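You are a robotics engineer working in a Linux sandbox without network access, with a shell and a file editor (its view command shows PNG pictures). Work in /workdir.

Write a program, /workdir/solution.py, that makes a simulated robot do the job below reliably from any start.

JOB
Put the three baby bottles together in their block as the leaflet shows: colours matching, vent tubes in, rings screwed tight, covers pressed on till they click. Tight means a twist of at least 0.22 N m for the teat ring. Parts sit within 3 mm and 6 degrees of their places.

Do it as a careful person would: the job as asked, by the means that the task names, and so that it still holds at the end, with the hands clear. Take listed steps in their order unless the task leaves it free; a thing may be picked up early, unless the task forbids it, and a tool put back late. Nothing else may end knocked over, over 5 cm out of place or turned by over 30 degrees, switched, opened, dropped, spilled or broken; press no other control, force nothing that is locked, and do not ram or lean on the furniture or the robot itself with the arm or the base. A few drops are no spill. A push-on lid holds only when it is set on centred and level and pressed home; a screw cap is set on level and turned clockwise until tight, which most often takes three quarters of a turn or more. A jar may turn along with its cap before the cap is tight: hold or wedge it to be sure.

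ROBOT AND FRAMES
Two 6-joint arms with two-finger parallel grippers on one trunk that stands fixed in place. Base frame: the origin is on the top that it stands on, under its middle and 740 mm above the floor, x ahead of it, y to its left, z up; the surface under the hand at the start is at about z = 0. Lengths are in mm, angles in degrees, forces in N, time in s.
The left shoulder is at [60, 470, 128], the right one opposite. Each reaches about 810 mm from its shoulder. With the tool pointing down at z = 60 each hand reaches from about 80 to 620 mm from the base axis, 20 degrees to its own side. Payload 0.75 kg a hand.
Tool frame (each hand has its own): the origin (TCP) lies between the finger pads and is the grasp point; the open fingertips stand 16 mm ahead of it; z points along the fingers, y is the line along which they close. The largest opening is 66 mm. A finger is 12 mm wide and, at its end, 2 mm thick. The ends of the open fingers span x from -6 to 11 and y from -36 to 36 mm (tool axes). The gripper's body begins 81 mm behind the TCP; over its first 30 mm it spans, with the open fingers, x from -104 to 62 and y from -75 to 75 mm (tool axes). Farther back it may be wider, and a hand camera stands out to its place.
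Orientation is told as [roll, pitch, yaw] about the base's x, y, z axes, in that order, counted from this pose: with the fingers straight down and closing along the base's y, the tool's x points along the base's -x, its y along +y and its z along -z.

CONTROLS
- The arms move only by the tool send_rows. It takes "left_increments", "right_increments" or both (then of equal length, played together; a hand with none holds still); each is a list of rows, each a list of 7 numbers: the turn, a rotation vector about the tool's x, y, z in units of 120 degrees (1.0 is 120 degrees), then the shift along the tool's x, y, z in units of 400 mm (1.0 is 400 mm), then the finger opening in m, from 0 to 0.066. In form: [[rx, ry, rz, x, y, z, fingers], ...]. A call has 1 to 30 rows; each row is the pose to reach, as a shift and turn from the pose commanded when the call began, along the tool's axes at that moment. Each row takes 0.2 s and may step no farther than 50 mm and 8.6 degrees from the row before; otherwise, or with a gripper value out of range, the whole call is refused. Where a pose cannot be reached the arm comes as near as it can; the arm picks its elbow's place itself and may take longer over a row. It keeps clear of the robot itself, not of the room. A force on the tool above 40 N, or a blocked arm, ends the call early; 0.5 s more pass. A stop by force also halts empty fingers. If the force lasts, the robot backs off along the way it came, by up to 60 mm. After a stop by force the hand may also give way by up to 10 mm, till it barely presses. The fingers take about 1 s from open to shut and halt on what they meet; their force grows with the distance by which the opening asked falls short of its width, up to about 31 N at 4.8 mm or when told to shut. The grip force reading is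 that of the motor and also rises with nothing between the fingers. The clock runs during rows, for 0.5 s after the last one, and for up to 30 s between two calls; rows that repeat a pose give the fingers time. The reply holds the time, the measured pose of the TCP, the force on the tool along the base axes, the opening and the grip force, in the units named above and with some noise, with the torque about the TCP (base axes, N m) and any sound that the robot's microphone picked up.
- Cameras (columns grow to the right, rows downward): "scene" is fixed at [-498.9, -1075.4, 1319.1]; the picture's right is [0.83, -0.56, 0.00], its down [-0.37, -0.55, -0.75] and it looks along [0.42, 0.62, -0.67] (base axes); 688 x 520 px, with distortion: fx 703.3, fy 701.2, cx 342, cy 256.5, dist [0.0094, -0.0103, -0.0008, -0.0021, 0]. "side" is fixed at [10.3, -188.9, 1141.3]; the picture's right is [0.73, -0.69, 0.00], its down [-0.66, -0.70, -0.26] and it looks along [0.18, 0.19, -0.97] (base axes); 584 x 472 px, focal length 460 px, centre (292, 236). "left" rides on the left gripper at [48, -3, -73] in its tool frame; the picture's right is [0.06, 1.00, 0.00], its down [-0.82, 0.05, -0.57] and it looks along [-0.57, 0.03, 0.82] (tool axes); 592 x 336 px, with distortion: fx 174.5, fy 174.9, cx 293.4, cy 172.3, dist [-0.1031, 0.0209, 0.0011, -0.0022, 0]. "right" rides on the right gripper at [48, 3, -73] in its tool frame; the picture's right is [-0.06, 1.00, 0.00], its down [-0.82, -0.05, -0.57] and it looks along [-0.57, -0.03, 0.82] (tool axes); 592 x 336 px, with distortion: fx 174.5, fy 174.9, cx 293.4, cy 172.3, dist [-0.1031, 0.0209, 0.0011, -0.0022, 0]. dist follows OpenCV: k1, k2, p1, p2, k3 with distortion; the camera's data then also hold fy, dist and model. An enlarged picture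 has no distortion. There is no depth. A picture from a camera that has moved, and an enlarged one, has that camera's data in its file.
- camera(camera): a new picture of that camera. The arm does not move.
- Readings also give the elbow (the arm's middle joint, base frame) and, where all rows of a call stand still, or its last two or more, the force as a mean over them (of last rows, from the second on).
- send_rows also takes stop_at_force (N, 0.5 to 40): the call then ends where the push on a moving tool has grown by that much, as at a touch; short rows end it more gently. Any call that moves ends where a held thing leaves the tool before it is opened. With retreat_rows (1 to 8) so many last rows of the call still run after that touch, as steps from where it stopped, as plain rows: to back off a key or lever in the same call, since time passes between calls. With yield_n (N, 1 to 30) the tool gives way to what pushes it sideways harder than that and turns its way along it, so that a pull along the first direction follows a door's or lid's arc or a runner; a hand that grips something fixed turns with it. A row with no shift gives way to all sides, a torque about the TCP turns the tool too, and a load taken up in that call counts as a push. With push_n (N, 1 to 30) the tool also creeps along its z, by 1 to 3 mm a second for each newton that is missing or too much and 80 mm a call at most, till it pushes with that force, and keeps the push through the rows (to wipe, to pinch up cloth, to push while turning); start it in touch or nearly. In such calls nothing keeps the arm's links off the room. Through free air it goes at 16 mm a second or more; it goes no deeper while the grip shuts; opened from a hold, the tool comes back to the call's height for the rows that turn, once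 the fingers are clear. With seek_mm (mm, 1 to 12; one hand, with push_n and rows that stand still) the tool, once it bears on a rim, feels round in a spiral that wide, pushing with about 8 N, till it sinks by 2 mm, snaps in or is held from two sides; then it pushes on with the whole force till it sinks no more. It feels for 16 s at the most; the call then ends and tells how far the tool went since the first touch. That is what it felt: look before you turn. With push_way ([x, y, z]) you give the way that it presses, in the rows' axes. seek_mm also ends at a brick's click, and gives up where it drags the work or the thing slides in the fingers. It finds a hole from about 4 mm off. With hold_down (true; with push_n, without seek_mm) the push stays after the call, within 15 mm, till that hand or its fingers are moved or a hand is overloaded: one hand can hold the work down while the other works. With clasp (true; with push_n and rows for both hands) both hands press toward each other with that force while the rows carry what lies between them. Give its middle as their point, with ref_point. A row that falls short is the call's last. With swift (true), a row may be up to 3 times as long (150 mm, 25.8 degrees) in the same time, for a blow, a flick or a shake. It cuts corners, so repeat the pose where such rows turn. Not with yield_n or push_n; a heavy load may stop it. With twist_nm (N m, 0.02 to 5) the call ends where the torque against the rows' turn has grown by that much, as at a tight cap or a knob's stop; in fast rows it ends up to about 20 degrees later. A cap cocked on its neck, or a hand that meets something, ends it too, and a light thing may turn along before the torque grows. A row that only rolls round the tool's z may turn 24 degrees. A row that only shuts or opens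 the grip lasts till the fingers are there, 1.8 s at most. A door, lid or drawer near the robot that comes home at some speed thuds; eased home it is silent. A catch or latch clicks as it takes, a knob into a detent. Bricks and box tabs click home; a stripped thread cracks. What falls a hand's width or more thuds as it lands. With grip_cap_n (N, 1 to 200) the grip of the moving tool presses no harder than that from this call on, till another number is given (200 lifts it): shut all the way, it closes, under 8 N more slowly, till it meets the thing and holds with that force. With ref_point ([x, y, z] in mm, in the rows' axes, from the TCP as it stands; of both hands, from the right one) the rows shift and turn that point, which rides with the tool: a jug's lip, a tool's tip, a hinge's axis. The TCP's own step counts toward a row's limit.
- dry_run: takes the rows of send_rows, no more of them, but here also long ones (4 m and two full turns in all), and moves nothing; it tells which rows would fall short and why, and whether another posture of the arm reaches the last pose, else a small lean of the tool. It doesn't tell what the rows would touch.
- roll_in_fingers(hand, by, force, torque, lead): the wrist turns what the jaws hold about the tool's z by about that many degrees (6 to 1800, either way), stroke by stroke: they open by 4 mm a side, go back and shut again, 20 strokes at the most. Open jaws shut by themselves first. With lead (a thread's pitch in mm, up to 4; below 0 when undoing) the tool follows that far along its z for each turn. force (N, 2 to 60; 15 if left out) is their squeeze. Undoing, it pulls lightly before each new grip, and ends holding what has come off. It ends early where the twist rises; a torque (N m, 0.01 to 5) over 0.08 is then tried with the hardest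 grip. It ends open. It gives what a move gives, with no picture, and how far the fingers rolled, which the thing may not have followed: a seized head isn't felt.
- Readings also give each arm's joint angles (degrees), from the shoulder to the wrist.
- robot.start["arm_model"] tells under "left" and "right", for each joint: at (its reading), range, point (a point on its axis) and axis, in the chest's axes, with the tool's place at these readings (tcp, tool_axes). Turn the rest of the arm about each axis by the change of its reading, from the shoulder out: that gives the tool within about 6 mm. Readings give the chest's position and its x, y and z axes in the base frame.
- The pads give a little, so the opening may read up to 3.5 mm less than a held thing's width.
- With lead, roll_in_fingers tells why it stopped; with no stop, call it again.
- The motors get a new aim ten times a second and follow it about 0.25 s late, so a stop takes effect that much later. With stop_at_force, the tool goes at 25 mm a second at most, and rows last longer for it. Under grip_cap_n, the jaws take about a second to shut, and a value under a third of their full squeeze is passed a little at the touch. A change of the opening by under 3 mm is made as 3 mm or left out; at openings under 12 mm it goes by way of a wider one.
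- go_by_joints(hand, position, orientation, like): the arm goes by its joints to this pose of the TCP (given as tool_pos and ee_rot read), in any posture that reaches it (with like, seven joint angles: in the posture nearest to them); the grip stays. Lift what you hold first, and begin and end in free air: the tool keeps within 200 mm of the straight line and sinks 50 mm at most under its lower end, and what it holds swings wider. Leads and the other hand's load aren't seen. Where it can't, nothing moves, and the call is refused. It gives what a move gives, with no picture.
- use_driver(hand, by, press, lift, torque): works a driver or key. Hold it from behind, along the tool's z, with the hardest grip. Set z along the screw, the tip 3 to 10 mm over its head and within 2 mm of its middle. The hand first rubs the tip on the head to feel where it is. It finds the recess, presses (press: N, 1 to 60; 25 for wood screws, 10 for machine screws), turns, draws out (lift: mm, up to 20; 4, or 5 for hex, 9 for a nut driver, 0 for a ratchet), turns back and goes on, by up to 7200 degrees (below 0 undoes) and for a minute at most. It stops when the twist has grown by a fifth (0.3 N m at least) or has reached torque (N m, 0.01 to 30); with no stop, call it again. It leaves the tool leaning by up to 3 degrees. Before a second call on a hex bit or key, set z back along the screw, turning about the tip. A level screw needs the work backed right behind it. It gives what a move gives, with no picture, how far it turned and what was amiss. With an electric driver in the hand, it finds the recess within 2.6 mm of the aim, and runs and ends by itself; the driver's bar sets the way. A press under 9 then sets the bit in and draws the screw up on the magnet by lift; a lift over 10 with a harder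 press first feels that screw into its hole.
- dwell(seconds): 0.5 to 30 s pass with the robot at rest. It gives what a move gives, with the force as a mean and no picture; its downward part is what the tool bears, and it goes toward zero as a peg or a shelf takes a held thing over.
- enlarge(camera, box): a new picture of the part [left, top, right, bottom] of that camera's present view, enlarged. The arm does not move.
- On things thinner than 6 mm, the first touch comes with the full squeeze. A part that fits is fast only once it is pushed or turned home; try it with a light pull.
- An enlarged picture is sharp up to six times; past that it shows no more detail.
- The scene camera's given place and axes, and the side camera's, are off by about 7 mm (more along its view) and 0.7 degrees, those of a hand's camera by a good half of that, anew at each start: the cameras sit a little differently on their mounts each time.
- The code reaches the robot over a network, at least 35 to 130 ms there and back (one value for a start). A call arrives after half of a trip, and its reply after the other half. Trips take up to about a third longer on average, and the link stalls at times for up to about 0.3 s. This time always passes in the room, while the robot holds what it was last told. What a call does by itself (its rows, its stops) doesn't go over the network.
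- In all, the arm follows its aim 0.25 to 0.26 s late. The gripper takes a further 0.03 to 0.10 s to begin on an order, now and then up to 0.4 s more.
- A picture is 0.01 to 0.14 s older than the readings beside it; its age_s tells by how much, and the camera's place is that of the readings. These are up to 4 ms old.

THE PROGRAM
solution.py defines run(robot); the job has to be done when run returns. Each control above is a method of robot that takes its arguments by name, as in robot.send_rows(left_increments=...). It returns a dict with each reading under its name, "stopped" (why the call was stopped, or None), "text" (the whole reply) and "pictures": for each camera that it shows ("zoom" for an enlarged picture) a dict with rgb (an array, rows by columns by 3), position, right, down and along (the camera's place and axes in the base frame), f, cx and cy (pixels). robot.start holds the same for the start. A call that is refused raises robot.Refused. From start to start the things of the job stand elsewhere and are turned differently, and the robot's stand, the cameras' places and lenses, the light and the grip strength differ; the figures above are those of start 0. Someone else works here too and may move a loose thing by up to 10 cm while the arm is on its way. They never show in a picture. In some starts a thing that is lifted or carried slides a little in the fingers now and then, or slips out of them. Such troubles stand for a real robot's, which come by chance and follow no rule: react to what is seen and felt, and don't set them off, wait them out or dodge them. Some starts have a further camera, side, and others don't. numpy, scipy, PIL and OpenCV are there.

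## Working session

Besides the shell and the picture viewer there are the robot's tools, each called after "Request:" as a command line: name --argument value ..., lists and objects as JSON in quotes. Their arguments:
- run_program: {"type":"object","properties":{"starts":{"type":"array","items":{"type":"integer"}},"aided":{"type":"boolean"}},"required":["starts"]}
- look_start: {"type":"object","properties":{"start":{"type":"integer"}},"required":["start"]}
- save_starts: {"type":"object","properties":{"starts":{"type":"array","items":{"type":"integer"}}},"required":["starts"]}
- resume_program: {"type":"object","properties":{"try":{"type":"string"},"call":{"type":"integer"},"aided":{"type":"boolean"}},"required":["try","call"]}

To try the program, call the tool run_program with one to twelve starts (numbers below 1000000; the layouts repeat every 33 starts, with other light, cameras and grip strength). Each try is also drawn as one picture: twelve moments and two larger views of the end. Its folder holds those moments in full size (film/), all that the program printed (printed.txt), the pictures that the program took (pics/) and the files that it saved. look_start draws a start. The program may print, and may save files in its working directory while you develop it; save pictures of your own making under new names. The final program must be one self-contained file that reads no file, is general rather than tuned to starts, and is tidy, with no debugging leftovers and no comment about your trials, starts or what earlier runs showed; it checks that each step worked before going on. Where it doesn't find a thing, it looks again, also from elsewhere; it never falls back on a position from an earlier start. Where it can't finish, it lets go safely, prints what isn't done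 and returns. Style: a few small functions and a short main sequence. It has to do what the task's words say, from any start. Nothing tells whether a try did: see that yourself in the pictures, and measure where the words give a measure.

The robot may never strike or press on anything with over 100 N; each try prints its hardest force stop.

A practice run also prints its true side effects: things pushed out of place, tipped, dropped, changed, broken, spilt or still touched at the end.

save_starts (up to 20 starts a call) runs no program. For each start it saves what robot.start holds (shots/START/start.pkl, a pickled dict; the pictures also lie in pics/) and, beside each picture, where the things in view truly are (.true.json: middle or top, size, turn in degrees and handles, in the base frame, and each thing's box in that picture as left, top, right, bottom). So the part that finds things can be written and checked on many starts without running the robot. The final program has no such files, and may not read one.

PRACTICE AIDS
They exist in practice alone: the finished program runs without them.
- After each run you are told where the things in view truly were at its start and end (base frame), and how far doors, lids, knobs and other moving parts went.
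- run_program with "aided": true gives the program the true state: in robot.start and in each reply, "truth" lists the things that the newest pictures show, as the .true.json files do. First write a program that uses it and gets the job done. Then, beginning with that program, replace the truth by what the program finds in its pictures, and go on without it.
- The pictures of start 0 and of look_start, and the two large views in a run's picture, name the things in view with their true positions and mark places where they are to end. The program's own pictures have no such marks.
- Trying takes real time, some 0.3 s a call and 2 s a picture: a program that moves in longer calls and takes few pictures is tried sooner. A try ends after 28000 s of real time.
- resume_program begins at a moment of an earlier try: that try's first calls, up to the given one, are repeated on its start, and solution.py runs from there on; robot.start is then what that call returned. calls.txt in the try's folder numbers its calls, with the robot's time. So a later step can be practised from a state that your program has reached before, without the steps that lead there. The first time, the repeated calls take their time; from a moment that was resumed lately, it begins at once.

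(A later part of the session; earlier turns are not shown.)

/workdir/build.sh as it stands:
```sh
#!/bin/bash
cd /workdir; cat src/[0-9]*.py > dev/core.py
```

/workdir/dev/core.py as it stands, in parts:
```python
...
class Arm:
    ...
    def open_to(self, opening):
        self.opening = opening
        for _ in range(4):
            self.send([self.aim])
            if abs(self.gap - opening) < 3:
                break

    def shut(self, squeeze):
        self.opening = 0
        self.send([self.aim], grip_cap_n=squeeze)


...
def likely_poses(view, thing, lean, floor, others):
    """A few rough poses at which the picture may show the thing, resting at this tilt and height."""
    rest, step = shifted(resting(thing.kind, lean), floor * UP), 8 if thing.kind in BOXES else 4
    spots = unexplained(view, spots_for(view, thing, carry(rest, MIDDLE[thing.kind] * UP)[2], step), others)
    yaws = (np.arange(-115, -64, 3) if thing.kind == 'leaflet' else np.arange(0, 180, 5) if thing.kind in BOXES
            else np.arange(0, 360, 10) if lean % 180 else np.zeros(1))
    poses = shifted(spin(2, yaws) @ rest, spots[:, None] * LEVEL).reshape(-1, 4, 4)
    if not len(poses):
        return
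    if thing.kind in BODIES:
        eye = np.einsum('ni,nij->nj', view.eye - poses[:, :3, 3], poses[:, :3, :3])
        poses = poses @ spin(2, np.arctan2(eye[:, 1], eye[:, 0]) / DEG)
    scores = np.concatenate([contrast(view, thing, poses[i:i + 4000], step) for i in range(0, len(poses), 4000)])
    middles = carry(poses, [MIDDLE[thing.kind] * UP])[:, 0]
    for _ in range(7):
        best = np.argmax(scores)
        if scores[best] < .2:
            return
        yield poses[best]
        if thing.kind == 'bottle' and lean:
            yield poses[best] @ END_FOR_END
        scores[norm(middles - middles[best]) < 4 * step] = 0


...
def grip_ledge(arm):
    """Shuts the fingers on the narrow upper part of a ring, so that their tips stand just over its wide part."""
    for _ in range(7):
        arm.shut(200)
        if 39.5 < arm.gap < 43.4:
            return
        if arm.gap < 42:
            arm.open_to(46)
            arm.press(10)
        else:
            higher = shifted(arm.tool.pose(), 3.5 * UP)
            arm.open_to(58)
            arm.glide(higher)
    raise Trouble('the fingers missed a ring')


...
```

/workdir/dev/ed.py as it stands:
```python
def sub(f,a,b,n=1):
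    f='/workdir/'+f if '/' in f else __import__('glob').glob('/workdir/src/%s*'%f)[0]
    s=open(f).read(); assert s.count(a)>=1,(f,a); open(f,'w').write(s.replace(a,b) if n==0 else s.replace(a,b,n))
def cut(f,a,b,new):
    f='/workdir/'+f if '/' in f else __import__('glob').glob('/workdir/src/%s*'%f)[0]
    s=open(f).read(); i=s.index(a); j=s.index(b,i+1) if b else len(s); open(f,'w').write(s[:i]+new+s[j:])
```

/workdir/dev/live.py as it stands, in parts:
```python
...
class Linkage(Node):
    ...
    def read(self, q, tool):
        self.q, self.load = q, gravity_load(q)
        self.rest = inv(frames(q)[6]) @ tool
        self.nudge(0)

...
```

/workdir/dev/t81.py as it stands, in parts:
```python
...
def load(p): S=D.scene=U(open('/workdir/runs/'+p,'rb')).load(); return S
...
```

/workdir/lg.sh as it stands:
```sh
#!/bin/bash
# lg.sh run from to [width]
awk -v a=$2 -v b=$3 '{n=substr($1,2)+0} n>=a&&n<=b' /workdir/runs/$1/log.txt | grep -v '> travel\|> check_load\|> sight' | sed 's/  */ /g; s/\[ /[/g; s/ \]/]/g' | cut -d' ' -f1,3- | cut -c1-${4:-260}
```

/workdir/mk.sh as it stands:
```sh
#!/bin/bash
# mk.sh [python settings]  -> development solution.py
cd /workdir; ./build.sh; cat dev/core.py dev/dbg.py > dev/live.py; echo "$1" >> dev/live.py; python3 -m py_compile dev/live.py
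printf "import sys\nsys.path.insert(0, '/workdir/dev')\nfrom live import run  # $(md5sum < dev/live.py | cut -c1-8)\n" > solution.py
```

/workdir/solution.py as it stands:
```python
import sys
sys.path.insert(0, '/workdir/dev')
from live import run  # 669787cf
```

```bash
cd /workdir; ./lg.sh 059_start681 108 175 190 | grep -v '^#[0-9]* \. '; echo; ./lg.sh 059_start681 490 522 220
```

```text
#108 look l bottleP 0.82 v1.0 s0.4 [252.8 495.8 0.1] e[1 1 0] t0/0
#109 home [-4.1 -1.3 22.] -> [-1.2 0.5 1.]
#112 look l bottleP 0.76 v0.7 s1.4 [20.6 0.2 113.4] ax[-10.7 -0.1] e[1 0 0] t1/0
#112 > put left block [95. 0. 8.]t0 [379.3 -9.1 122.7]t11
#115 look l bottleP 0.66 v0.7 s0.6 [20.5 0.3 113.4] ax[-10.6 -0.2] e[-2 -2 -1] t0/1
#115 > peek left block [379.9 -10.2 7.4]
#117 look l bottleP 0.74 v0.7 s0.8 [20.6 0.4 113.4] ax[-10.7 -0.3] e[-2 -2 0] t1/1; -ringG 0.00 v0.0 s0.0 [349.9 -119.3 -0.2] e[-3 -1 -1] t0/0
#120 look l bottleP 0.70 v0.7 s0.5 [20.6 0.5 113.4] ax[-10.7 -0.3] e[-2 -2 -1] t0/1
#122 home [0.7 2.3 0.9] -> [0.2 -1.9 2.5]
#123 at [0.7 -1.1 18.7] lead [0. 0.]
#124 at [-1. 0.9 16.9] lead [0. 0.]
#125 look l bottleP 0.73 v0.7 s0.4 [20.4 0.6 113.5] ax[-10.5 -0.4] e[-2 -2 -1] t0/1
#126 at [0.3 -1.4 17.2] lead [0. 0.]
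#127 look l bottleP 0.74 v0.7 s0.4 [20.2 0.7 113.5] ax[-10.5 -0.4] e[-2 -2 -1] t0/1
#128 at [0.3 -1.8 16.7] lead [0. 0.]
#129 look l bottleP 0.70 v0.7 s0.3 [20.2 0.7 113.6] ax[-10.5 -0.4] e[-3 -2 -1] t1/1
#130 at [-0.8 0.3 15.9] lead [0. 0.]
#131 look l bottleP 0.71 v0.7 s0.2 [20.2 0.8 113.6] ax[-10.5 -0.5] e[-2 -2 -1] t0/1
#132 at [0.2 0. 16.9] lead [0. 0.]
#133 look l bottleP 0.70 v0.7 s0.5 [20. 0.8 113.6] ax[-10.3 -0.5] e[-3 -2 -1] t0/1
#134 at [0.7 -2. 17.4] lead [0. 0.]
#135 look l bottleP 0.71 v0.7 s0.4 [20.1 0.8 113.6] ax[-10.5 -0.5] e[-2 -3 -1] t1/1
#136 at [1. -1.7 16.5] lead [0. 0.]
#137 look l bottleP 0.70 v0.8 s0.7 [20.4 0.9 113.6] ax[-10.7 -0.5] e[-2 -3 -1] t0/0
#138 at [0.9 -1.4 17.5] lead [0. 0.]
#139 look l bottleP 0.71 v0.8 s0.4 [20.6 1. 113.5] ax[-10.7 -0.6] e[-2 -2 -1] t0/0
#140 at [0.4 0. 16.3] lead [0. 0.]
#141 look l bottleP 0.71 v0.7 s0.6 [20.3 1. 113.7] ax[-10.5 -0.6] e[-2 -2 -2] t0/1
#142 at [0.7 0.5 16.3] lead [0. 0.]
#143 look l bottleP 0.73 v0.7 s0.4 [20.1 1. 113.7] ax[-10.4 -0.6] e[-2 -3 -2] t0/1
#144 at [1. 0.1 16.7] lead [0. 0.]
#145 look l bottleP 0.70 v0.7 s0.2 [20.2 1. 113.7] ax[-10.5 -0.5] e[-3 -2 -1] t0/0
#145 !! TROUBLE a bottle does not go onto its seat
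#145 > recover 
#147 > fit_next bottle
#147 > install bottleP block
#147 > put left block [95. 0. 8.]t0 [379.8 -9.7 122.8]t10
#149 look l bottleP 0.68 v0.7 s0.1 [20.2 1. 113.7] ax[-10.4 -0.5] e[-1 -3 -1] t0/0
#149 > peek left block [380.3 -10.3 7.3]
#151 look l bottleP 0.64 v0.7 s0.2 [20.2 1. 113.8] ax[-10.5 -0.6] e[-2 -2 -1] t1/0
#154 look l bottleP 0.68 v0.7 s0.1 [20.2 1. 113.8] ax[-10.5 -0.5] e[-2 -2 -1] t0/0
#154 home [-0.6 1.1 0.5] -> [-0.6 1.1 0.5]
#155 at [-0.1 -2.3 20.6] lead [0. 0.]
#156 look l bottleP 0.72 v0.7 s1.0 [19.8 0.9 114.] ax[-9.9 -0.5] e[-2 -2 -1] t1/1
#157 at [-0.6 0.4 19.3] lead [0. 0.]
#158 at [0.3 -0.9 18.8] lead [0. 0.]
#159 look l bottleP 0.67 v0.7 s0.3 [19.7 0.9 114.1] ax[-9.8 -0.5] e[-3 -2 -1] t1/1
#160 at [-0.9 1. 17.6] lead [0. 0.]
#161 look l bottleP 0.69 v0.7 s0.3 [19.5 0.9 114.2] ax[-9.8 -0.5] e[-3 -1 0] t1/1
#162 at [0.2 1.3 18.5] lead [0. 0.]
#163 look l bottleP 0.69 v0.7 s0.2 [19.5 0.9 114.2] ax[-9.8 -0.5] e[-2 -1 -1] t1/1
#164 at [-1.2 -0.7 13.8] lead [0. 0.]
#165 at [-1.5 0.5 1.1] lead [0. 0.]
#166 look l bottleP 0.72 v0.7 s1.5 [20.3 0.9 114.2] ax[-10.3 -0.5] e[-3 -2 -1] t0/1
#166 LOWER bottleP [] True
#166 > let_go left block
#169 look l bottleP 0.78 v1.0 s0.8 [92.9 0.6 8.1] ax[0.4 -0.4] e[-2 -1 -1] t1/0
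#169 === step 6 ring real 343
#169 > fit_next ring
#169 > install ringG bottleG
#169 > pick right ringG [351.8 -117.6 19.8]t0 [0. 0. 55.]
#169 > reach_for right ringG [351.8 -117.6 19.8]t0 66
#169 > park left
#172 look r -ringG(c3>2) 0.00 v1.0 s0.0 [349.7 -119. -0.1] e[-81 61 -1] t0/0
#172 !! TROUBLE a ring is not where it was
#172 > recover 
#173 > let_go right
#175 > fit_next ring
#175 > inspect [349.7 -119. 0.] 45 270

#490 . r3 p[370.9 -2.4 137.1] F[-1 0 -1] Tz-0.06 gap40.8 
#491 . r1 p[370.3 -2.1 137.2] F[1 1 -1] Tz-0.09 gap58.0 
#492 . r28 p[377.4 -3.1 137.3] F[6 9 2] Tz-0.07 gap58.0 
#493 look r -bottleP 0.72 v0.2 s1.8 [94. -0.1 8.1] ax[0. -0.] e[-3 0 0] t0/0; ringP 0.76 v1.0 s0.6 [-2.5 1.4 101.3] ax[0.2 -0.2] e[-2 -2 -1] t0/0
#494 . r10 p[378.2 -4.8 142.2] F[-3 -4 -2] Tz-0.07 gap58.0 
#494 home [-1.3 1.6 -2.2] -> [-0.5 -0.1 2.7]
#494 < False
#494 > stroke right ringP [-1.3 0. 31.]t8 [0.4 -1.3 31.]t8
#495 . r1 p[379.3 -3.6 145.7] F[3 4 2] Tz-0.07 gap28.8 {'grip_cap_n': 200} 
#496 . r1 p[378.6 -4.7 146.3] F[-10 -12 -4] Tz-0.02 gap45.6 
#497 . r3 p[377.5 -6. 140.8] F[-3 -4 1] Tz-0.03 gap45.6 
#498 . r1 p[378.9 -7. 142.4] F[-2 -2 4] Tz-0.07 gap29.2 {'grip_cap_n': 200} 
#499 . r1 p[378.9 -8. 142.] F[-7 -10 0] Tz-0.02 gap46.2 
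#500 . r3 p[378.4 -8.6 141.9] F[-6 -7 4] Tz-0.10 gap46.2 
#501 . r1 p[378.7 -8.7 142.] F[-7 -9 3] Tz-0.04 gap29.6 {'grip_cap_n': 200} 
#502 . r1 p[378.5 -9.1 141.9] F[-8 -11 3] Tz-0.04 gap46.4 
#503 . r3 p[378.6 -9. 141.9] F[0 -1 6] Tz-0.02 gap46.4 
#504 . r1 p[378.8 -9.4 142.4] F[-1 -2 6] Tz-0.02 gap29.4 {'grip_cap_n': 200} 
#505 . r1 p[378.8 -9.4 142.1] F[-1 -2 6] Tz-0.04 gap46.4 
#506 . r3 p[378.7 -9.6 142.] F[6 9 11] Tz-0.09 gap46.4 
#507 . r1 p[378.7 -10.5 142.5] F[-3 -4 5] Tz-0.02 gap29.4 {'grip_cap_n': 200} 
#508 . r1 p[378.8 -10.5 142.1] F[0 0 8] Tz-0.04 gap46.2 
#509 . r3 p[378.9 -10.4 142.1] F[4 6 10] Tz-0.07 gap46.2 
#510 . r1 p[379.5 -10.4 142.3] F[2 3 8] Tz-0.05 gap29.6 {'grip_cap_n': 200} 
#511 . r1 p[378.6 -11.2 141.9] F[-3 -4 5] Tz-0.05 gap46.4 
#512 . r3 p[378.5 -11.5 141.9] F[-3 -4 6] Tz-0.06 gap46.4 
#513 . r1 p[379.2 -11.3 142.6] F[2 2 8] Tz-0.08 gap29.4 {'grip_cap_n': 200} 
#514 . r1 p[378.2 -12.6 142.2] F[-7 -10 4] Tz-0.02 gap46.4 
#515 . r3 p[378.8 -12. 142.] F[5 9 11] Tz-0.10 gap46.4 
#515 !! TROUBLE the fingers missed a ring
#515 > recover 
#516 . r3 p[378.8 -11.5 143.3] F[5 7 2] Tz-0.07 gap46.4 
#516 > let_go right
#517 . r1 p[378.7 -12.3 145.8] F[1 1 1] Tz-0.02 gap62.4 
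#517 !! TROUBLE a pose is out of reach
#517 > fit_next ring
#517 > install ringP bottleP
#517 > reach_for right ringP [381.3 -13.7 139.9]t8 58
#518 . r16 p[383.6 -11.9 200.] F[5 5 2] Tz0.08 gap58.4 
#519 look r -bottleP 0.59 v0.2 s0.7 [94. -0.1 8.1] ax[0. -0.] e[-2 1 0] t0/0; ringP 0.76 v1.0 s0.9 [-1.7 1.3 101.3] ax[0.2 -0.4] e[-1 -1 -1] t0/0
#520 . r11 p[381.1 -4.9 162.6] F[8 11 3] Tz-0.01 gap58.4 
#521 look r -bottleP 0.64 v0.2 s1.3 [94. -0.1 8.1] ax[0. -0.] e[-2 0 0] t0/0; ringP 0.83 v1.0 s0.5 [-1.7 1.3 101.5] ax[0. -0.3] e[-2 -2 0] t0/0
#522 . r11 p[378.7 -5.9 137.4] F[-4 -8 -4] Tz-0.01 gap58.4 
#522 home [3. -1.1 22.9] -> [0.3 -1.9 -2.1]
#522 > stroke right ringP [-1.3 0. 31.]t8 [0.6 -1.2 31.]t8 50 0.2
```

```bash
cd /workdir; ./lg.sh 059_start74 160 215 200 | grep -v '^#[0-9]* \. '; cat runs/059_start74/printed.txt | tail -3; ls runs/059_start74 | grep -v '^o0' | head -20
```

```text
#161 look l bottleP 0.88 v0.7 s0.7 [5.5 -0. 114.1] ax[-0.8 -0.] e[3 3 -1] t0/1
#161 > peek left block [140.8 101.3 7.4]
#163 look l bottleO 0.79 v0.4 s0.4 [156. -29.3 -0.3] e[3 4 0] t0/0; bottleP 0.84 v0.7 s0.6 [5.5 -0.1 114.] ax[-0.7 0.1] e[3 3 -2] t1/1
#166 look l bottleP 0.87 v0.7 s0.4 [5.6 -0.1 113.9] ax[-0.8 -0.] e[3 3 0] t0/0
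#167 home [-0.6 1.7 -1.6] -> [-1.3 -0.3 -0.1]
#168 at [0.6 1.4 19.8] lead [0. 0.]
#169 at [0.4 1.1 13.3] lead [0. 0.]
#170 at [0.8 0.4 0.8] lead [0. 0.]
#171 look l bottleP 0.91 v0.7 s0.2 [5.7 -0.1 114.] ax[-0.8 -0.] e[4 4 0] t0/1
#171 LOWER bottleP [] True
#171 > let_go left block
#174 look l bottleP 0.84 v1.0 s0.4 [-94.5 0.1 8.8] ax[0. -0.4] e[4 4 0] t0/0
#174 === step 2 bottle real 321
#174 > fit_next bottle
#174 > install bottleO block
#174 > pick left bottleO [158. -30.9 111.6]t0 [0. 0. 55.]
#174 > reach_for left bottleO [158. -30.9 111.6]t0 58
#176 look l bottleO 0.84 v1.0 s1.0 [156.3 -29.1 -0.3] e[3 4 0] t0/0
#178 look l bottleO 0.89 v1.0 s0.6 [156.2 -29.3 -0.3] e[3 4 0] t0/0
#179 home [2.6 0.9 21.1] -> [-0.8 0.6 -2.3]
#182 look l bottleO 0.91 v0.7 s0.2 [1.7 -0. 114.3] ax[0. -0.] e[3 2 -1] t0/0
#182 > put left block [0. 0. 8.]t0 [236.8 101.1 121.7]t0
#182 FORCED TOPPLE bottleO 55
#184 !! TROUBLE a pose is out of reach
#184 > recover 
#186 > fit_next bottle
#186 > install bottleO block
#186 > put left block [0. 0. 8.]t0 [236.7 101.3 121.7]t0
#188 look l block 0.89 v0.3 s0.4 [236.1 102.3 -0.6] e[3 3 -1] t0/0; -bottleO 0.21 v0.9 s1.8 [1.7 -0. 114.3] ax[0. -0.] e[-93 2 49] t0/0
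#188 > peek left block [236.1 102.3 7.4]
#190 look l block 0.88 v0.5 s0.4 [236. 102. -0.6] e[3 3 -1] t0/0; -bottleO 0.22 v1.0 s1.9 [1.7 -0. 114.3] ax[0. -0.] e[-92 -56 49] t0/0
#193 look l block 0.87 v0.3 s0.6 [235.9 102. -0.6] e[3 3 -1] t0/0; -bottleO 0.22 v0.9 s1.3 [1.7 -0. 114.3] ax[0. -0.] e[-95 5 28] t0/0
#195 home [-1.4 1.8 0.5] -> [-0.4 1.9 -0.]
#196 at [0.5 -1.3 18.8] lead [0. 0.]
#197 at [-0.4 1.4 12.5] lead [0. 0.]
#198 at [-0.6 0.2 -1.3] lead [0. 0.]
#199 look l block 0.87 v0.3 s0.8 [235.8 102.1 -0.6] e[3 3 -1] t0/0; -bottleO 0.16 v1.0 s1.3 [1.7 -0. 114.3] ax[0. -0.] e[-94 3 -2] t0/0
#199 LOWER bottleO [] True
#199 > let_go left block
#202 look l block 0.84 v0.4 s0.7 [235.9 102.2 -0.6] e[3 3 -1] t0/0; -bottleO 0.26 v1.0 s1.7 [-0.6 -0. 6.7] ax[0.1 0.] e[-94 3 -2] t0/0
#202 !! TROUBLE a bottle is not where it was
#202 > recover 
#203 > let_go left
#205 > fit_next bottle
#205 > inspect [235.5 102.5 0.] 45 310
#207 > lose bottleO
#207 look l block 0.87 v0.5 s0.5 [236. 102.2 -0.6] e[3 3 -1] t0/0; bottleP 0.92 v1.0 s0.1 [-94.7 -0.3 8.] ax[0. -0.1] e[3 3 -1] t0/0
#208 look l block 0.86 v0.6 s0.4 [236. 102.2 -0.6] e[3 3 -1] t0/0; bottleP 0.89 v1.0 s0.2 [-94.7 -0.3 8.] ax[0. -0.1] e[3 3 -1] t0/0
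#209 look l block 0.87 v0.5 s0.8 [235.9 102.1 -0.6] e[3 3 -1] t0/0; bottleP 0.90 v0.6 s0.2 [-94.6 -0.3 8.] ax[0.1 -0.1] e[3 3 -1] t0/0
#209 > inspect [85. -30.5 0.] -45 270
#211 look l bottleO 0.73 v1.0 s1.4 [84.6 -30. -1.2] e[2 3 -1] t1/0
#212 look l bottleO 0.88 v1.0 s0.6 [84.8 -30.1 -1.4] e[2 3 -1] t0/0
#213 look l bottleO 0.88 v1.0 s0.4 [85. -30.2 -1.5] e[2 3 -2] t0/0
#213 > install bottleO block
#213 > pick left bottleO [86.6 -32.7 110.4]t0 [0. 0. 55.]
#213 > reach_for left bottleO [86.6 -32.7 110.4]t0 58
#215 look l bottleO 0.92 v1.0 s0.3 [85.1 -30. -0.9] e[2 3 -1] t0/0
Stopped, because stop.
Not fitted: green ring, orange ring, purple ring, blue tube, white cover, blue tube, white cover, blue tube, white cover
calls 244 clock 510 real 448 steps 4 troubles 4 #67 the arm stopped: forced drop; #139 the arm stopped: forced drop; #184 a pose is out of reach; #202 a bottle is not where it was
calls.txt
ck0.pkl
ck1.pkl
ck2.pkl
ck3.pkl
film
film.png
log.txt
pics
printed.txt
rec.pkl
solution.py
```

```bash
cd /workdir/dev; cat > /tmp/e2.py <<'E'
from ed import *
sub('60','''    for _ in range(7):
        arm.shut(200)''','''    for opening in range(46, 53):
        arm.shut(200)''')
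sub('60','arm.open_to(46)','arm.open_to(opening)')
E
PYTHONPATH=. python3 /tmp/e2.py; cd ..; ./build.sh; python3 dev/lint.py; ./mk.sh "CAP=400\nSTOP=3; TOPPLE=dict(bottle=[35,45,55])"; cat solution.py
```

```text
long route 27
unused def run
long scan 26
long follow 27
unused local read_marks votes
unused local read_marks votes
unused name votes 1256
unused name votes 1261
undefined set()
long lines [] lines 1823
import sys
sys.path.insert(0, '/workdir/dev')
from live import run  # 07d8380b
  File "dev/live.py", line 1976
    CAP=400\nSTOP=3; TOPPLE=dict(bottle=[35,45,55])
            ^
SyntaxError: unexpected character after line continuation character
```

Request:
run_program --starts '[73,70,79]' --aided true

```text
start 73: the program crashed; ended at 0 s after 0 calls; force stops 0; side effects: none; picture: runs/060_start73/film.png
truly, at the start (base frame, mm): bottle block middle [218.0, -133.0, 15.0], turned -42.0 degrees; vented bottle middle [184.0, 387.0, 56.0], turned 153.0 degrees; vent tube middle [498.0, 315.0, 43.0], turned 159.0 degrees; vented bottle middle [297.0, 76.0, 56.0], turned 41.0 degrees; vent tube middle [177.0, 131.0, 43.0], turned -170.0 degrees; vented bottle middle [162.0, 298.0, 56.0], turned -19.0 degrees; vent tube middle [286.0, 244.0, 12.0], turned 14.0 degrees; teat ring middle [468.0, -436.0, 27.0], turned 88.0 degrees; teat cover middle [359.0, -325.0, 25.0], turned -143.0 degrees; teat ring middle [278.0, -553.0, 27.0], turned 161.0 degrees; teat cover middle [250.0, -367.0, 25.0], turned -51.0 degrees; teat ring middle [130.0, -328.0, 27.0], turned 169.0 degrees; teat cover middle [403.0, -567.0, 25.0], turned 180.0 degrees; tube stand middle [405.0, 230.0, 42.0], turned -90.0 degrees; bottle leaflet middle [532.0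, -124.0, 133.0], turned -83.0 degrees; spare teats box middle [725.0, 420.0, 75.0], turned -83.0 degrees
truly, at the end (base frame, mm): bottle block middle [218.0, -133.0, 15.0], turned -42.0 degrees; vented bottle middle [184.0, 387.0, 56.0], turned 153.0 degrees; vent tube middle [498.0, 315.0, 43.0], turned 159.0 degrees; vented bottle middle [297.0, 76.0, 56.0], turned 41.0 degrees; vent tube middle [177.0, 131.0, 43.0], turned -170.0 degrees; vented bottle middle [162.0, 298.0, 56.0], turned -19.0 degrees; vent tube middle [286.0, 244.0, 12.0], turned 14.0 degrees; teat ring middle [468.0, -436.0, 27.0], turned 88.0 degrees; teat cover middle [359.0, -325.0, 25.0], turned -143.0 degrees; teat ring middle [278.0, -553.0, 27.0], turned 161.0 degrees; teat cover middle [250.0, -367.0, 25.0], turned -51.0 degrees; teat ring middle [130.0, -328.0, 27.0], turned 169.0 degrees; teat cover middle [403.0, -567.0, 25.0], turned 180.0 degrees; tube stand middle [405.0, 230.0, 42.0], turned -90.0 degrees; bottle leaflet middle [532.0, -124.0, 133.0], turned -83.0 degrees; spare teats box middle [725.0, 420.0, 75.0], turned -83.0 degrees
Traceback (most recent call last):
  File "solution.py", line 3, in <module>
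    from live import run  # 07d8380b
    ^^^^^^^^^^^^^^^^^^^^
  File "/workdir/dev/live.py", line 1976
    CAP=400\nSTOP=3; TOPPLE=dict(bottle=[35,45,55])
            ^
SyntaxError: unexpected character after line continuation character

start 70: the program crashed; ended at 0 s after 0 calls; force stops 0; side effects: none; picture: runs/060_start70/film.png
truly, at the start (base frame, mm): bottle block middle [208.0, -102.0, 15.0], turned -57.0 degrees; vented bottle middle [240.0, 350.0, 56.0], turned 28.0 degrees; vent tube middle [388.0, 393.0, 43.0], turned -8.0 degrees; vented bottle middle [258.0, 128.0, 56.0], turned -170.0 degrees; vent tube middle [370.0, -23.0, 43.0], turned 84.0 degrees; vented bottle middle [436.0, 55.0, 56.0], turned 166.0 degrees; vent tube middle [197.0, 240.0, 12.0], turned 75.0 degrees; teat ring middle [253.0, -329.0, 27.0], turned 177.0 degrees; teat cover middle [367.0, -330.0, 25.0], turned 167.0 degrees; teat ring middle [289.0, -431.0, 27.0], turned -161.0 degrees; teat cover middle [373.0, -111.0, 25.0], turned -163.0 degrees; teat ring middle [442.0, -408.0, 27.0], turned 157.0 degrees; teat cover middle [352.0, -513.0, 25.0], turned -89.0 degrees; tube stand middle [405.0, 230.0, 42.0], turned -90.0 degrees; spare teats box middle [725.0, 420.0, 75.0], turned -83.0 degrees; bottle leaflet middle [590.0, -74.0, 133.0], turned -90.0 degrees
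truly, at the end (base frame, mm): bottle block middle [208.0, -102.0, 15.0], turned -57.0 degrees; vented bottle middle [240.0, 350.0, 56.0], turned 28.0 degrees; vent tube middle [388.0, 393.0, 43.0], turned -8.0 degrees; vented bottle middle [258.0, 128.0, 56.0], turned -170.0 degrees; vent tube middle [370.0, -23.0, 43.0], turned 84.0 degrees; vented bottle middle [436.0, 55.0, 56.0], turned 166.0 degrees; vent tube middle [197.0, 240.0, 12.0], turned 75.0 degrees; teat ring middle [253.0, -329.0, 27.0], turned 177.0 degrees; teat cover middle [367.0, -330.0, 25.0], turned 167.0 degrees; teat ring middle [289.0, -431.0, 27.0], turned -161.0 degrees; teat cover middle [373.0, -111.0, 25.0], turned -163.0 degrees; teat ring middle [442.0, -408.0, 27.0], turned 157.0 degrees; teat cover middle [352.0, -513.0, 25.0], turned -89.0 degrees; tube stand middle [405.0, 230.0, 42.0], turned -90.0 degrees; spare teats box middle [725.0, 420.0, 75.0], turned -83.0 degrees; bottle leaflet middle [590.0, -74.0, 133.0], turned -90.0 degrees
Traceback (most recent call last):
  File "solution.py", line 3, in <module>
    from live import run  # 07d8380b
    ^^^^^^^^^^^^^^^^^^^^
  File "/workdir/dev/live.py", line 1976
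    CAP=400\nSTOP=3; TOPPLE=dict(bottle=[35,45,55])
            ^
SyntaxError: unexpected character after line continuation character

start 79: the program crashed; ended at 0 s after 0 calls; force stops 0; side effects: none; picture: runs/060_start79/film.png
truly, at the start (base frame, mm): bottle block middle [235.0, 163.0, 15.0], turned -74.0 degrees; vented bottle middle [563.0, 362.0, 56.0], turned 108.0 degrees; vent tube middle [404.0, 583.0, 43.0], turned -13.0 degrees; vented bottle middle [370.0, 99.0, 56.0], turned 80.0 degrees; vent tube middle [338.0, 604.0, 43.0], turned -27.0 degrees; vented bottle middle [201.0, 407.0, 56.0], turned 86.0 degrees; vent tube middle [323.0, 393.0, 12.0], turned 30.0 degrees; teat ring middle [98.0, -316.0, 27.0], turned -94.0 degrees; teat cover middle [370.0, 244.0, 25.0], turned 157.0 degrees; teat ring middle [400.0, -276.0, 27.0], turned 23.0 degrees; teat cover middle [299.0, -326.0, 25.0], turned -178.0 degrees; teat ring middle [221.0, -199.0, 27.0], turned 35.0 degrees; teat cover middle [335.0, -61.0, 25.0], turned 168.0 degrees; bottle leaflet middle [556.0, 69.0, 133.0], turned -99.0 degrees; tube stand middle [405.0, 430.0, 42.0], turned -90.0 degrees
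truly, at the end (base frame, mm): bottle block middle [235.0, 163.0, 15.0], turned -74.0 degrees; vented bottle middle [563.0, 362.0, 56.0], turned 108.0 degrees; vent tube middle [404.0, 583.0, 43.0], turned -13.0 degrees; vented bottle middle [370.0, 99.0, 56.0], turned 80.0 degrees; vent tube middle [338.0, 604.0, 43.0], turned -27.0 degrees; vented bottle middle [201.0, 407.0, 56.0], turned 86.0 degrees; vent tube middle [323.0, 393.0, 12.0], turned 30.0 degrees; teat ring middle [98.0, -316.0, 27.0], turned -94.0 degrees; teat cover middle [370.0, 244.0, 25.0], turned 157.0 degrees; teat ring middle [400.0, -276.0, 27.0], turned 23.0 degrees; teat cover middle [299.0, -326.0, 25.0], turned -178.0 degrees; teat ring middle [221.0, -199.0, 27.0], turned 35.0 degrees; teat cover middle [335.0, -61.0, 25.0], turned 168.0 degrees; bottle leaflet middle [556.0, 69.0, 133.0], turned -99.0 degrees; tube stand middle [405.0, 430.0, 42.0], turned -90.0 degrees
Traceback (most recent call last):
  File "solution.py", line 3, in <module>
    from live import run  # 07d8380b
    ^^^^^^^^^^^^^^^^^^^^
  File "/workdir/dev/live.py", line 1976
    CAP=400\nSTOP=3; TOPPLE=dict(bottle=[35,45,55])
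            ^
SyntaxError: unexpected character after line continuation character
```

```bash
cd /workdir; ./mk.sh "CAP=400; STOP=3; TOPPLE=dict(bottle=[35,45,55])" && tail -2 dev/live.py && python3 -c "import ast;ast.parse(open('dev/live.py').read());print('ok')"
```

```text
        print('calls %d clock %.0f real %.0f steps %d troubles %d'%(D.n,D.clock,time.time()-D.t0,D.step,len(D.troubles)),'; '.join(D.troubles)[:300])
CAP=400; STOP=3; TOPPLE=dict(bottle=[35,45,55])
ok
```

Request:
run_program --starts '[73,70,79]' --aided true

```text
start 73: the program ran to its end; ended at 519 s after 244 calls; force stops 0; side effects: none; picture: runs/061_start73/film.png
truly, at the start (base frame, mm): bottle block middle [218.0, -133.0, 15.0], turned -42.0 degrees; vented bottle middle [184.0, 387.0, 56.0], turned 153.0 degrees; vent tube middle [498.0, 315.0, 43.0], turned 159.0 degrees; vented bottle middle [297.0, 76.0, 56.0], turned 41.0 degrees; vent tube middle [177.0, 131.0, 43.0], turned -170.0 degrees; vented bottle middle [162.0, 298.0, 56.0], turned -19.0 degrees; vent tube middle [286.0, 244.0, 12.0], turned 14.0 degrees; teat ring middle [468.0, -436.0, 27.0], turned 88.0 degrees; teat cover middle [359.0, -325.0, 25.0], turned -143.0 degrees; teat ring middle [278.0, -553.0, 27.0], turned 161.0 degrees; teat cover middle [250.0, -367.0, 25.0], turned -51.0 degrees; teat ring middle [130.0, -328.0, 27.0], turned 169.0 degrees; teat cover middle [403.0, -567.0, 25.0], turned 180.0 degrees; tube stand middle [405.0, 230.0, 42.0], turned -90.0 degrees; bottle leaflet middle [532.0, -124.0, 133.0], turned -83.0 degrees; spare teats box middle [725.0, 420.0, 75.0], turned -83.0 degrees
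truly, at the end (base frame, mm): bottle block middle [218.0, -133.0, 15.0], turned -42.0 degrees; vented bottle middle [148.0, -69.0, 64.0], turned 121.0 degrees; vent tube middle [498.0, 315.0, 43.0], turned 159.0 degrees; vented bottle middle [219.0, -134.0, 64.0], turned -156.0 degrees; vent tube middle [177.0, 131.0, 43.0], turned -170.0 degrees; vented bottle middle [288.0, -198.0, 64.0], turned 154.0 degrees; vent tube middle [286.0, 244.0, 12.0], turned 14.0 degrees; teat ring middle [468.0, -436.0, 27.0], turned 88.0 degrees; teat cover middle [359.0, -325.0, 25.0], turned -143.0 degrees; teat ring middle [278.0, -553.0, 27.0], turned 161.0 degrees; teat cover middle [250.0, -367.0, 25.0], turned -51.0 degrees; teat ring middle [130.0, -328.0, 27.0], turned 169.0 degrees; teat cover middle [403.0, -567.0, 25.0], turned 180.0 degrees; tube stand middle [405.0, 230.0, 42.0], turned -90.0 degrees
Stopped, because stop.
Not fitted: green ring, orange ring, purple ring, blue tube, white cover, blue tube, white cover, blue tube, white cover
calls 244 clock 519 real 460 steps 4 troubles 3 #70 the arm stopped: forced drop; #120 the arm stopped: forced drop; #189 the arm stopped: forced drop

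start 70: the program ran to its end; ended at 510 s after 244 calls; force stops 0; side effects: none; picture: runs/061_start70/film.png
truly, at the start (base frame, mm): bottle block middle [208.0, -102.0, 15.0], turned -57.0 degrees; vented bottle middle [240.0, 350.0, 56.0], turned 28.0 degrees; vent tube middle [388.0, 393.0, 43.0], turned -8.0 degrees; vented bottle middle [258.0, 128.0, 56.0], turned -170.0 degrees; vent tube middle [370.0, -23.0, 43.0], turned 84.0 degrees; vented bottle middle [436.0, 55.0, 56.0], turned 166.0 degrees; vent tube middle [197.0, 240.0, 12.0], turned 75.0 degrees; teat ring middle [253.0, -329.0, 27.0], turned 177.0 degrees; teat cover middle [367.0, -330.0, 25.0], turned 167.0 degrees; teat ring middle [289.0, -431.0, 27.0], turned -161.0 degrees; teat cover middle [373.0, -111.0, 25.0], turned -163.0 degrees; teat ring middle [442.0, -408.0, 27.0], turned 157.0 degrees; teat cover middle [352.0, -513.0, 25.0], turned -89.0 degrees; tube stand middle [405.0, 230.0, 42.0], turned -90.0 degrees; spare teats box middle [725.0, 420.0, 75.0], turned -83.0 degrees; bottle leaflet middle [590.0, -74.0, 133.0], turned -90.0 degrees
truly, at the end (base frame, mm): bottle block middle [208.0, -102.0, 15.0], turned -57.0 degrees; vented bottle middle [156.0, -23.0, 64.0], turned -141.0 degrees; vent tube middle [388.0, 393.0, 43.0], turned -8.0 degrees; vented bottle middle [207.0, -101.0, 64.0], turned -131.0 degrees; vent tube middle [370.0, -23.0, 43.0], turned 84.0 degrees; vented bottle middle [259.0, -182.0, 64.0], turned -176.0 degrees; vent tube middle [197.0, 240.0, 12.0], turned 75.0 degrees; teat ring middle [253.0, -329.0, 27.0], turned 177.0 degrees; teat cover middle [367.0, -330.0, 25.0], turned 167.0 degrees; teat ring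 middle [289.0, -431.0, 27.0], turned -161.0 degrees; teat cover middle [373.0, -111.0, 25.0], turned -163.0 degrees; teat ring middle [442.0, -408.0, 27.0], turned 157.0 degrees; teat cover middle [352.0, -513.0, 25.0], turned -89.0 degrees; tube stand middle [405.0, 230.0, 42.0], turned -90.0 degrees
Stopped, because stop.
Not fitted: green ring, orange ring, purple ring, blue tube, white cover, blue tube, white cover, blue tube, white cover
calls 244 clock 510 real 458 steps 4 troubles 3 #63 the arm stopped: forced drop; #135 the arm stopped: forced drop; #202 the arm stopped: forced drop

start 79: the program ran to its end; ended at 544 s after 242 calls; force stops 0; side effects: none; picture: runs/061_start79/film.png
truly, at the start (base frame, mm): bottle block middle [235.0, 163.0, 15.0], turned -74.0 degrees; vented bottle middle [563.0, 362.0, 56.0], turned 108.0 degrees; vent tube middle [404.0, 583.0, 43.0], turned -13.0 degrees; vented bottle middle [370.0, 99.0, 56.0], turned 80.0 degrees; vent tube middle [338.0, 604.0, 43.0], turned -27.0 degrees; vented bottle middle [201.0, 407.0, 56.0], turned 86.0 degrees; vent tube middle [323.0, 393.0, 12.0], turned 30.0 degrees; teat ring middle [98.0, -316.0, 27.0], turned -94.0 degrees; teat cover middle [370.0, 244.0, 25.0], turned 157.0 degrees; teat ring middle [400.0, -276.0, 27.0], turned 23.0 degrees; teat cover middle [299.0, -326.0, 25.0], turned -178.0 degrees; teat ring middle [221.0, -199.0, 27.0], turned 35.0 degrees; teat cover middle [335.0, -61.0, 25.0], turned 168.0 degrees; bottle leaflet middle [556.0, 69.0, 133.0], turned -99.0 degrees; tube stand middle [405.0, 430.0, 42.0], turned -90.0 degrees
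truly, at the end (base frame, mm): bottle block middle [235.0, 163.0, 15.0], turned -74.0 degrees; vented bottle middle [208.0, 254.0, 64.0], turned 19.0 degrees; vent tube middle [404.0, 583.0, 43.0], turned -13.0 degrees; vented bottle middle [235.0, 163.0, 64.0], turned 23.0 degrees; vent tube middle [338.0, 604.0, 43.0], turned -27.0 degrees; vented bottle middle [261.0, 73.0, 64.0], turned 104.0 degrees; vent tube middle [323.0, 393.0, 12.0], turned 30.0 degrees; teat ring middle [98.0, -316.0, 27.0], turned -94.0 degrees; teat cover middle [370.0, 244.0, 25.0], turned 157.0 degrees; teat ring middle [400.0, -276.0, 27.0], turned 23.0 degrees; teat cover middle [299.0, -326.0, 25.0], turned -178.0 degrees; teat ring middle [221.0, -199.0, 27.0], turned 35.0 degrees; teat cover middle [335.0, -61.0, 25.0], turned 168.0 degrees; tube stand middle [405.0, 430.0, 42.0], turned -90.0 degrees
Stopped, because stop.
Not fitted: green ring, orange ring, purple ring, blue tube, white cover, blue tube, white cover, blue tube, white cover
calls 242 clock 544 real 513 steps 4 troubles 4 #77 the arm stopped: forced drop; #79 a pose is out of reach; #141 the arm stopped: forced drop; #207 the arm stopped: forced drop
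```

```bash
cd /workdir; for s in 73 70 79; do echo == $s; grep -E "FORCED|TROUBLE|c0>1.*t(8|9)[0-9]/|LOWER" runs/061_start$s/log.txt | cut -c1-150 | grep -v LOWER; tail -40 runs/061_start$s/log.txt | grep look | tail -1 | cut -c1-200; done; python3 - <<'E'
import pickle
for s in (73,70,79):
    st,rec,ev=pickle.load(open(f'/workdir/runs/061_start{s}/rec.pkl','rb'))
    last={}
    for r in rec:
        for t in r[2].get('truth') or []:
            if t['name']=='vented bottle' and abs(t['centre'][2]-64)<2: last[tuple(round(c/20) for c in t['centre'][:2])]=(t['centre'],t['tilt'])
    print(s,last.values())
E
```

```text
== 73
#66 117s       FORCED TOPPLE bottleP 35
#70 128s       !! TROUBLE the arm stopped: forced drop
#116 223s       FORCED TOPPLE bottleO 45
#120 234s       !! TROUBLE the arm stopped: forced drop
#125 245s     look r bottleO(c0>1) 0.63 v1.0 s2.2 [352.   64.8  25.6] e[ 2  3 -2] t90/90
#185 383s       FORCED TOPPLE bottleG 55
#189 394s       !! TROUBLE the arm stopped: forced drop
#194 404s     look l bottleG(c0>1) 0.62 v1.0 s1.1 [145.9 332.3  30.3] e[1 2 1] t93/90
#243 513s         look r bottleG 0.96 v1.0 s1.0 [93.9  1.1 11.8] ax[ 0.2 -0.6] e[5 4 3] t1/0
== 70
#59 101s       FORCED TOPPLE bottleP 35
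#63 112s       !! TROUBLE the arm stopped: forced drop
#73 130s     look l bottleP(c0>1) 0.59 v0.9 s0.9 [208.2 337.4  25.1] e[ 3 -2 -2] t90/90
#131 259s       FORCED TOPPLE bottleO 45
#135 271s       !! TROUBLE the arm stopped: forced drop
#141 280s     look l bottleO(c0>1) 0.60 v1.0 s1.5 [191.8 146.5  28. ] e[-1  1  1] t90/90
#198 402s       FORCED TOPPLE bottleG 55
#202 414s       !! TROUBLE the arm stopped: forced drop
#243 504s         look r bottleG 0.64 v1.0 s1.6 [97.5 -0.9  6.3] ax[-0.4  0.9] e[-3  1 -2] t1/0
== 79
#73 169s       FORCED TOPPLE bottleO 35
#77 181s       !! TROUBLE the arm stopped: forced drop
#79 183s     !! TROUBLE a pose is out of reach
#81 188s     look l bottleO(c0>1) 0.76 v1.0 s1.0 [399.5 129.9  24.3] e[ 0 -3 -3] t90/90
#137 307s       FORCED TOPPLE bottleG 45
#141 318s       !! TROUBLE the arm stopped: forced drop
#146 330s     look l bottleG(c0>1) 0.68 v1.0 s0.9 [173.3 367.6  24.1] e[-1 -2 -3] t90/90
#203 451s       FORCED TOPPLE bottleP 55
#207 464s       !! TROUBLE the arm stopped: forced drop
#212 475s     look l bottleP(c0>1) 0.74 v1.0 s1.4 [589.5 301.6  25.4] e[-1 -1 -3] t91/90
#241 538s         look l block 0.86 v0.4 s0.7 [231.4 161.6  -0.6] e[-4 -1 -1] t0/0; bottleO 0.88 v0.9 s0.5 [0.8 0.3 8. ] ax[0.1 0. ] e[-3 -2 -1] t0/0; bottleP 0.93 v1.0 s0.5 [-93.9  -0.6   9.6] ax[ 0.
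73 dict_values([([148.0, -69.0, 64.0], 0), ([219.0, -134.0, 64.0], 0), ([288.0, -198.0, 64.0], 0)])
70 dict_values([([156.0, -23.0, 64.0], 0), ([153.0, -261.0, 63.0], 1), ([207.0, -101.0, 64.0], 0), ([259.0, -182.0, 64.0], 0)])
79 dict_values([([173.0, -56.0, 64.0], 0), ([235.0, 163.0, 64.0], 0), ([394.0, 83.0, 64.0], 0), ([261.0, 73.0, 64.0], 0), ([566.0, 382.0, 64.0], 90), ([208.0, 254.0, 64.0], 0)])
```

```bash
cd /workdir; ./build.sh; cp dev/core.py solution.py; cp dev/core.py keep/v6.py; grep -nE "open\(|pickle|imwrite|truth|print\(" solution.py
```

```text
1821:        print('Stopped, because %s.' % trouble)
1822:        print('Not fitted:', ', '.join(part.colour + ' ' + part.kind for part in scene.things[3:] if not part.fitted))
```

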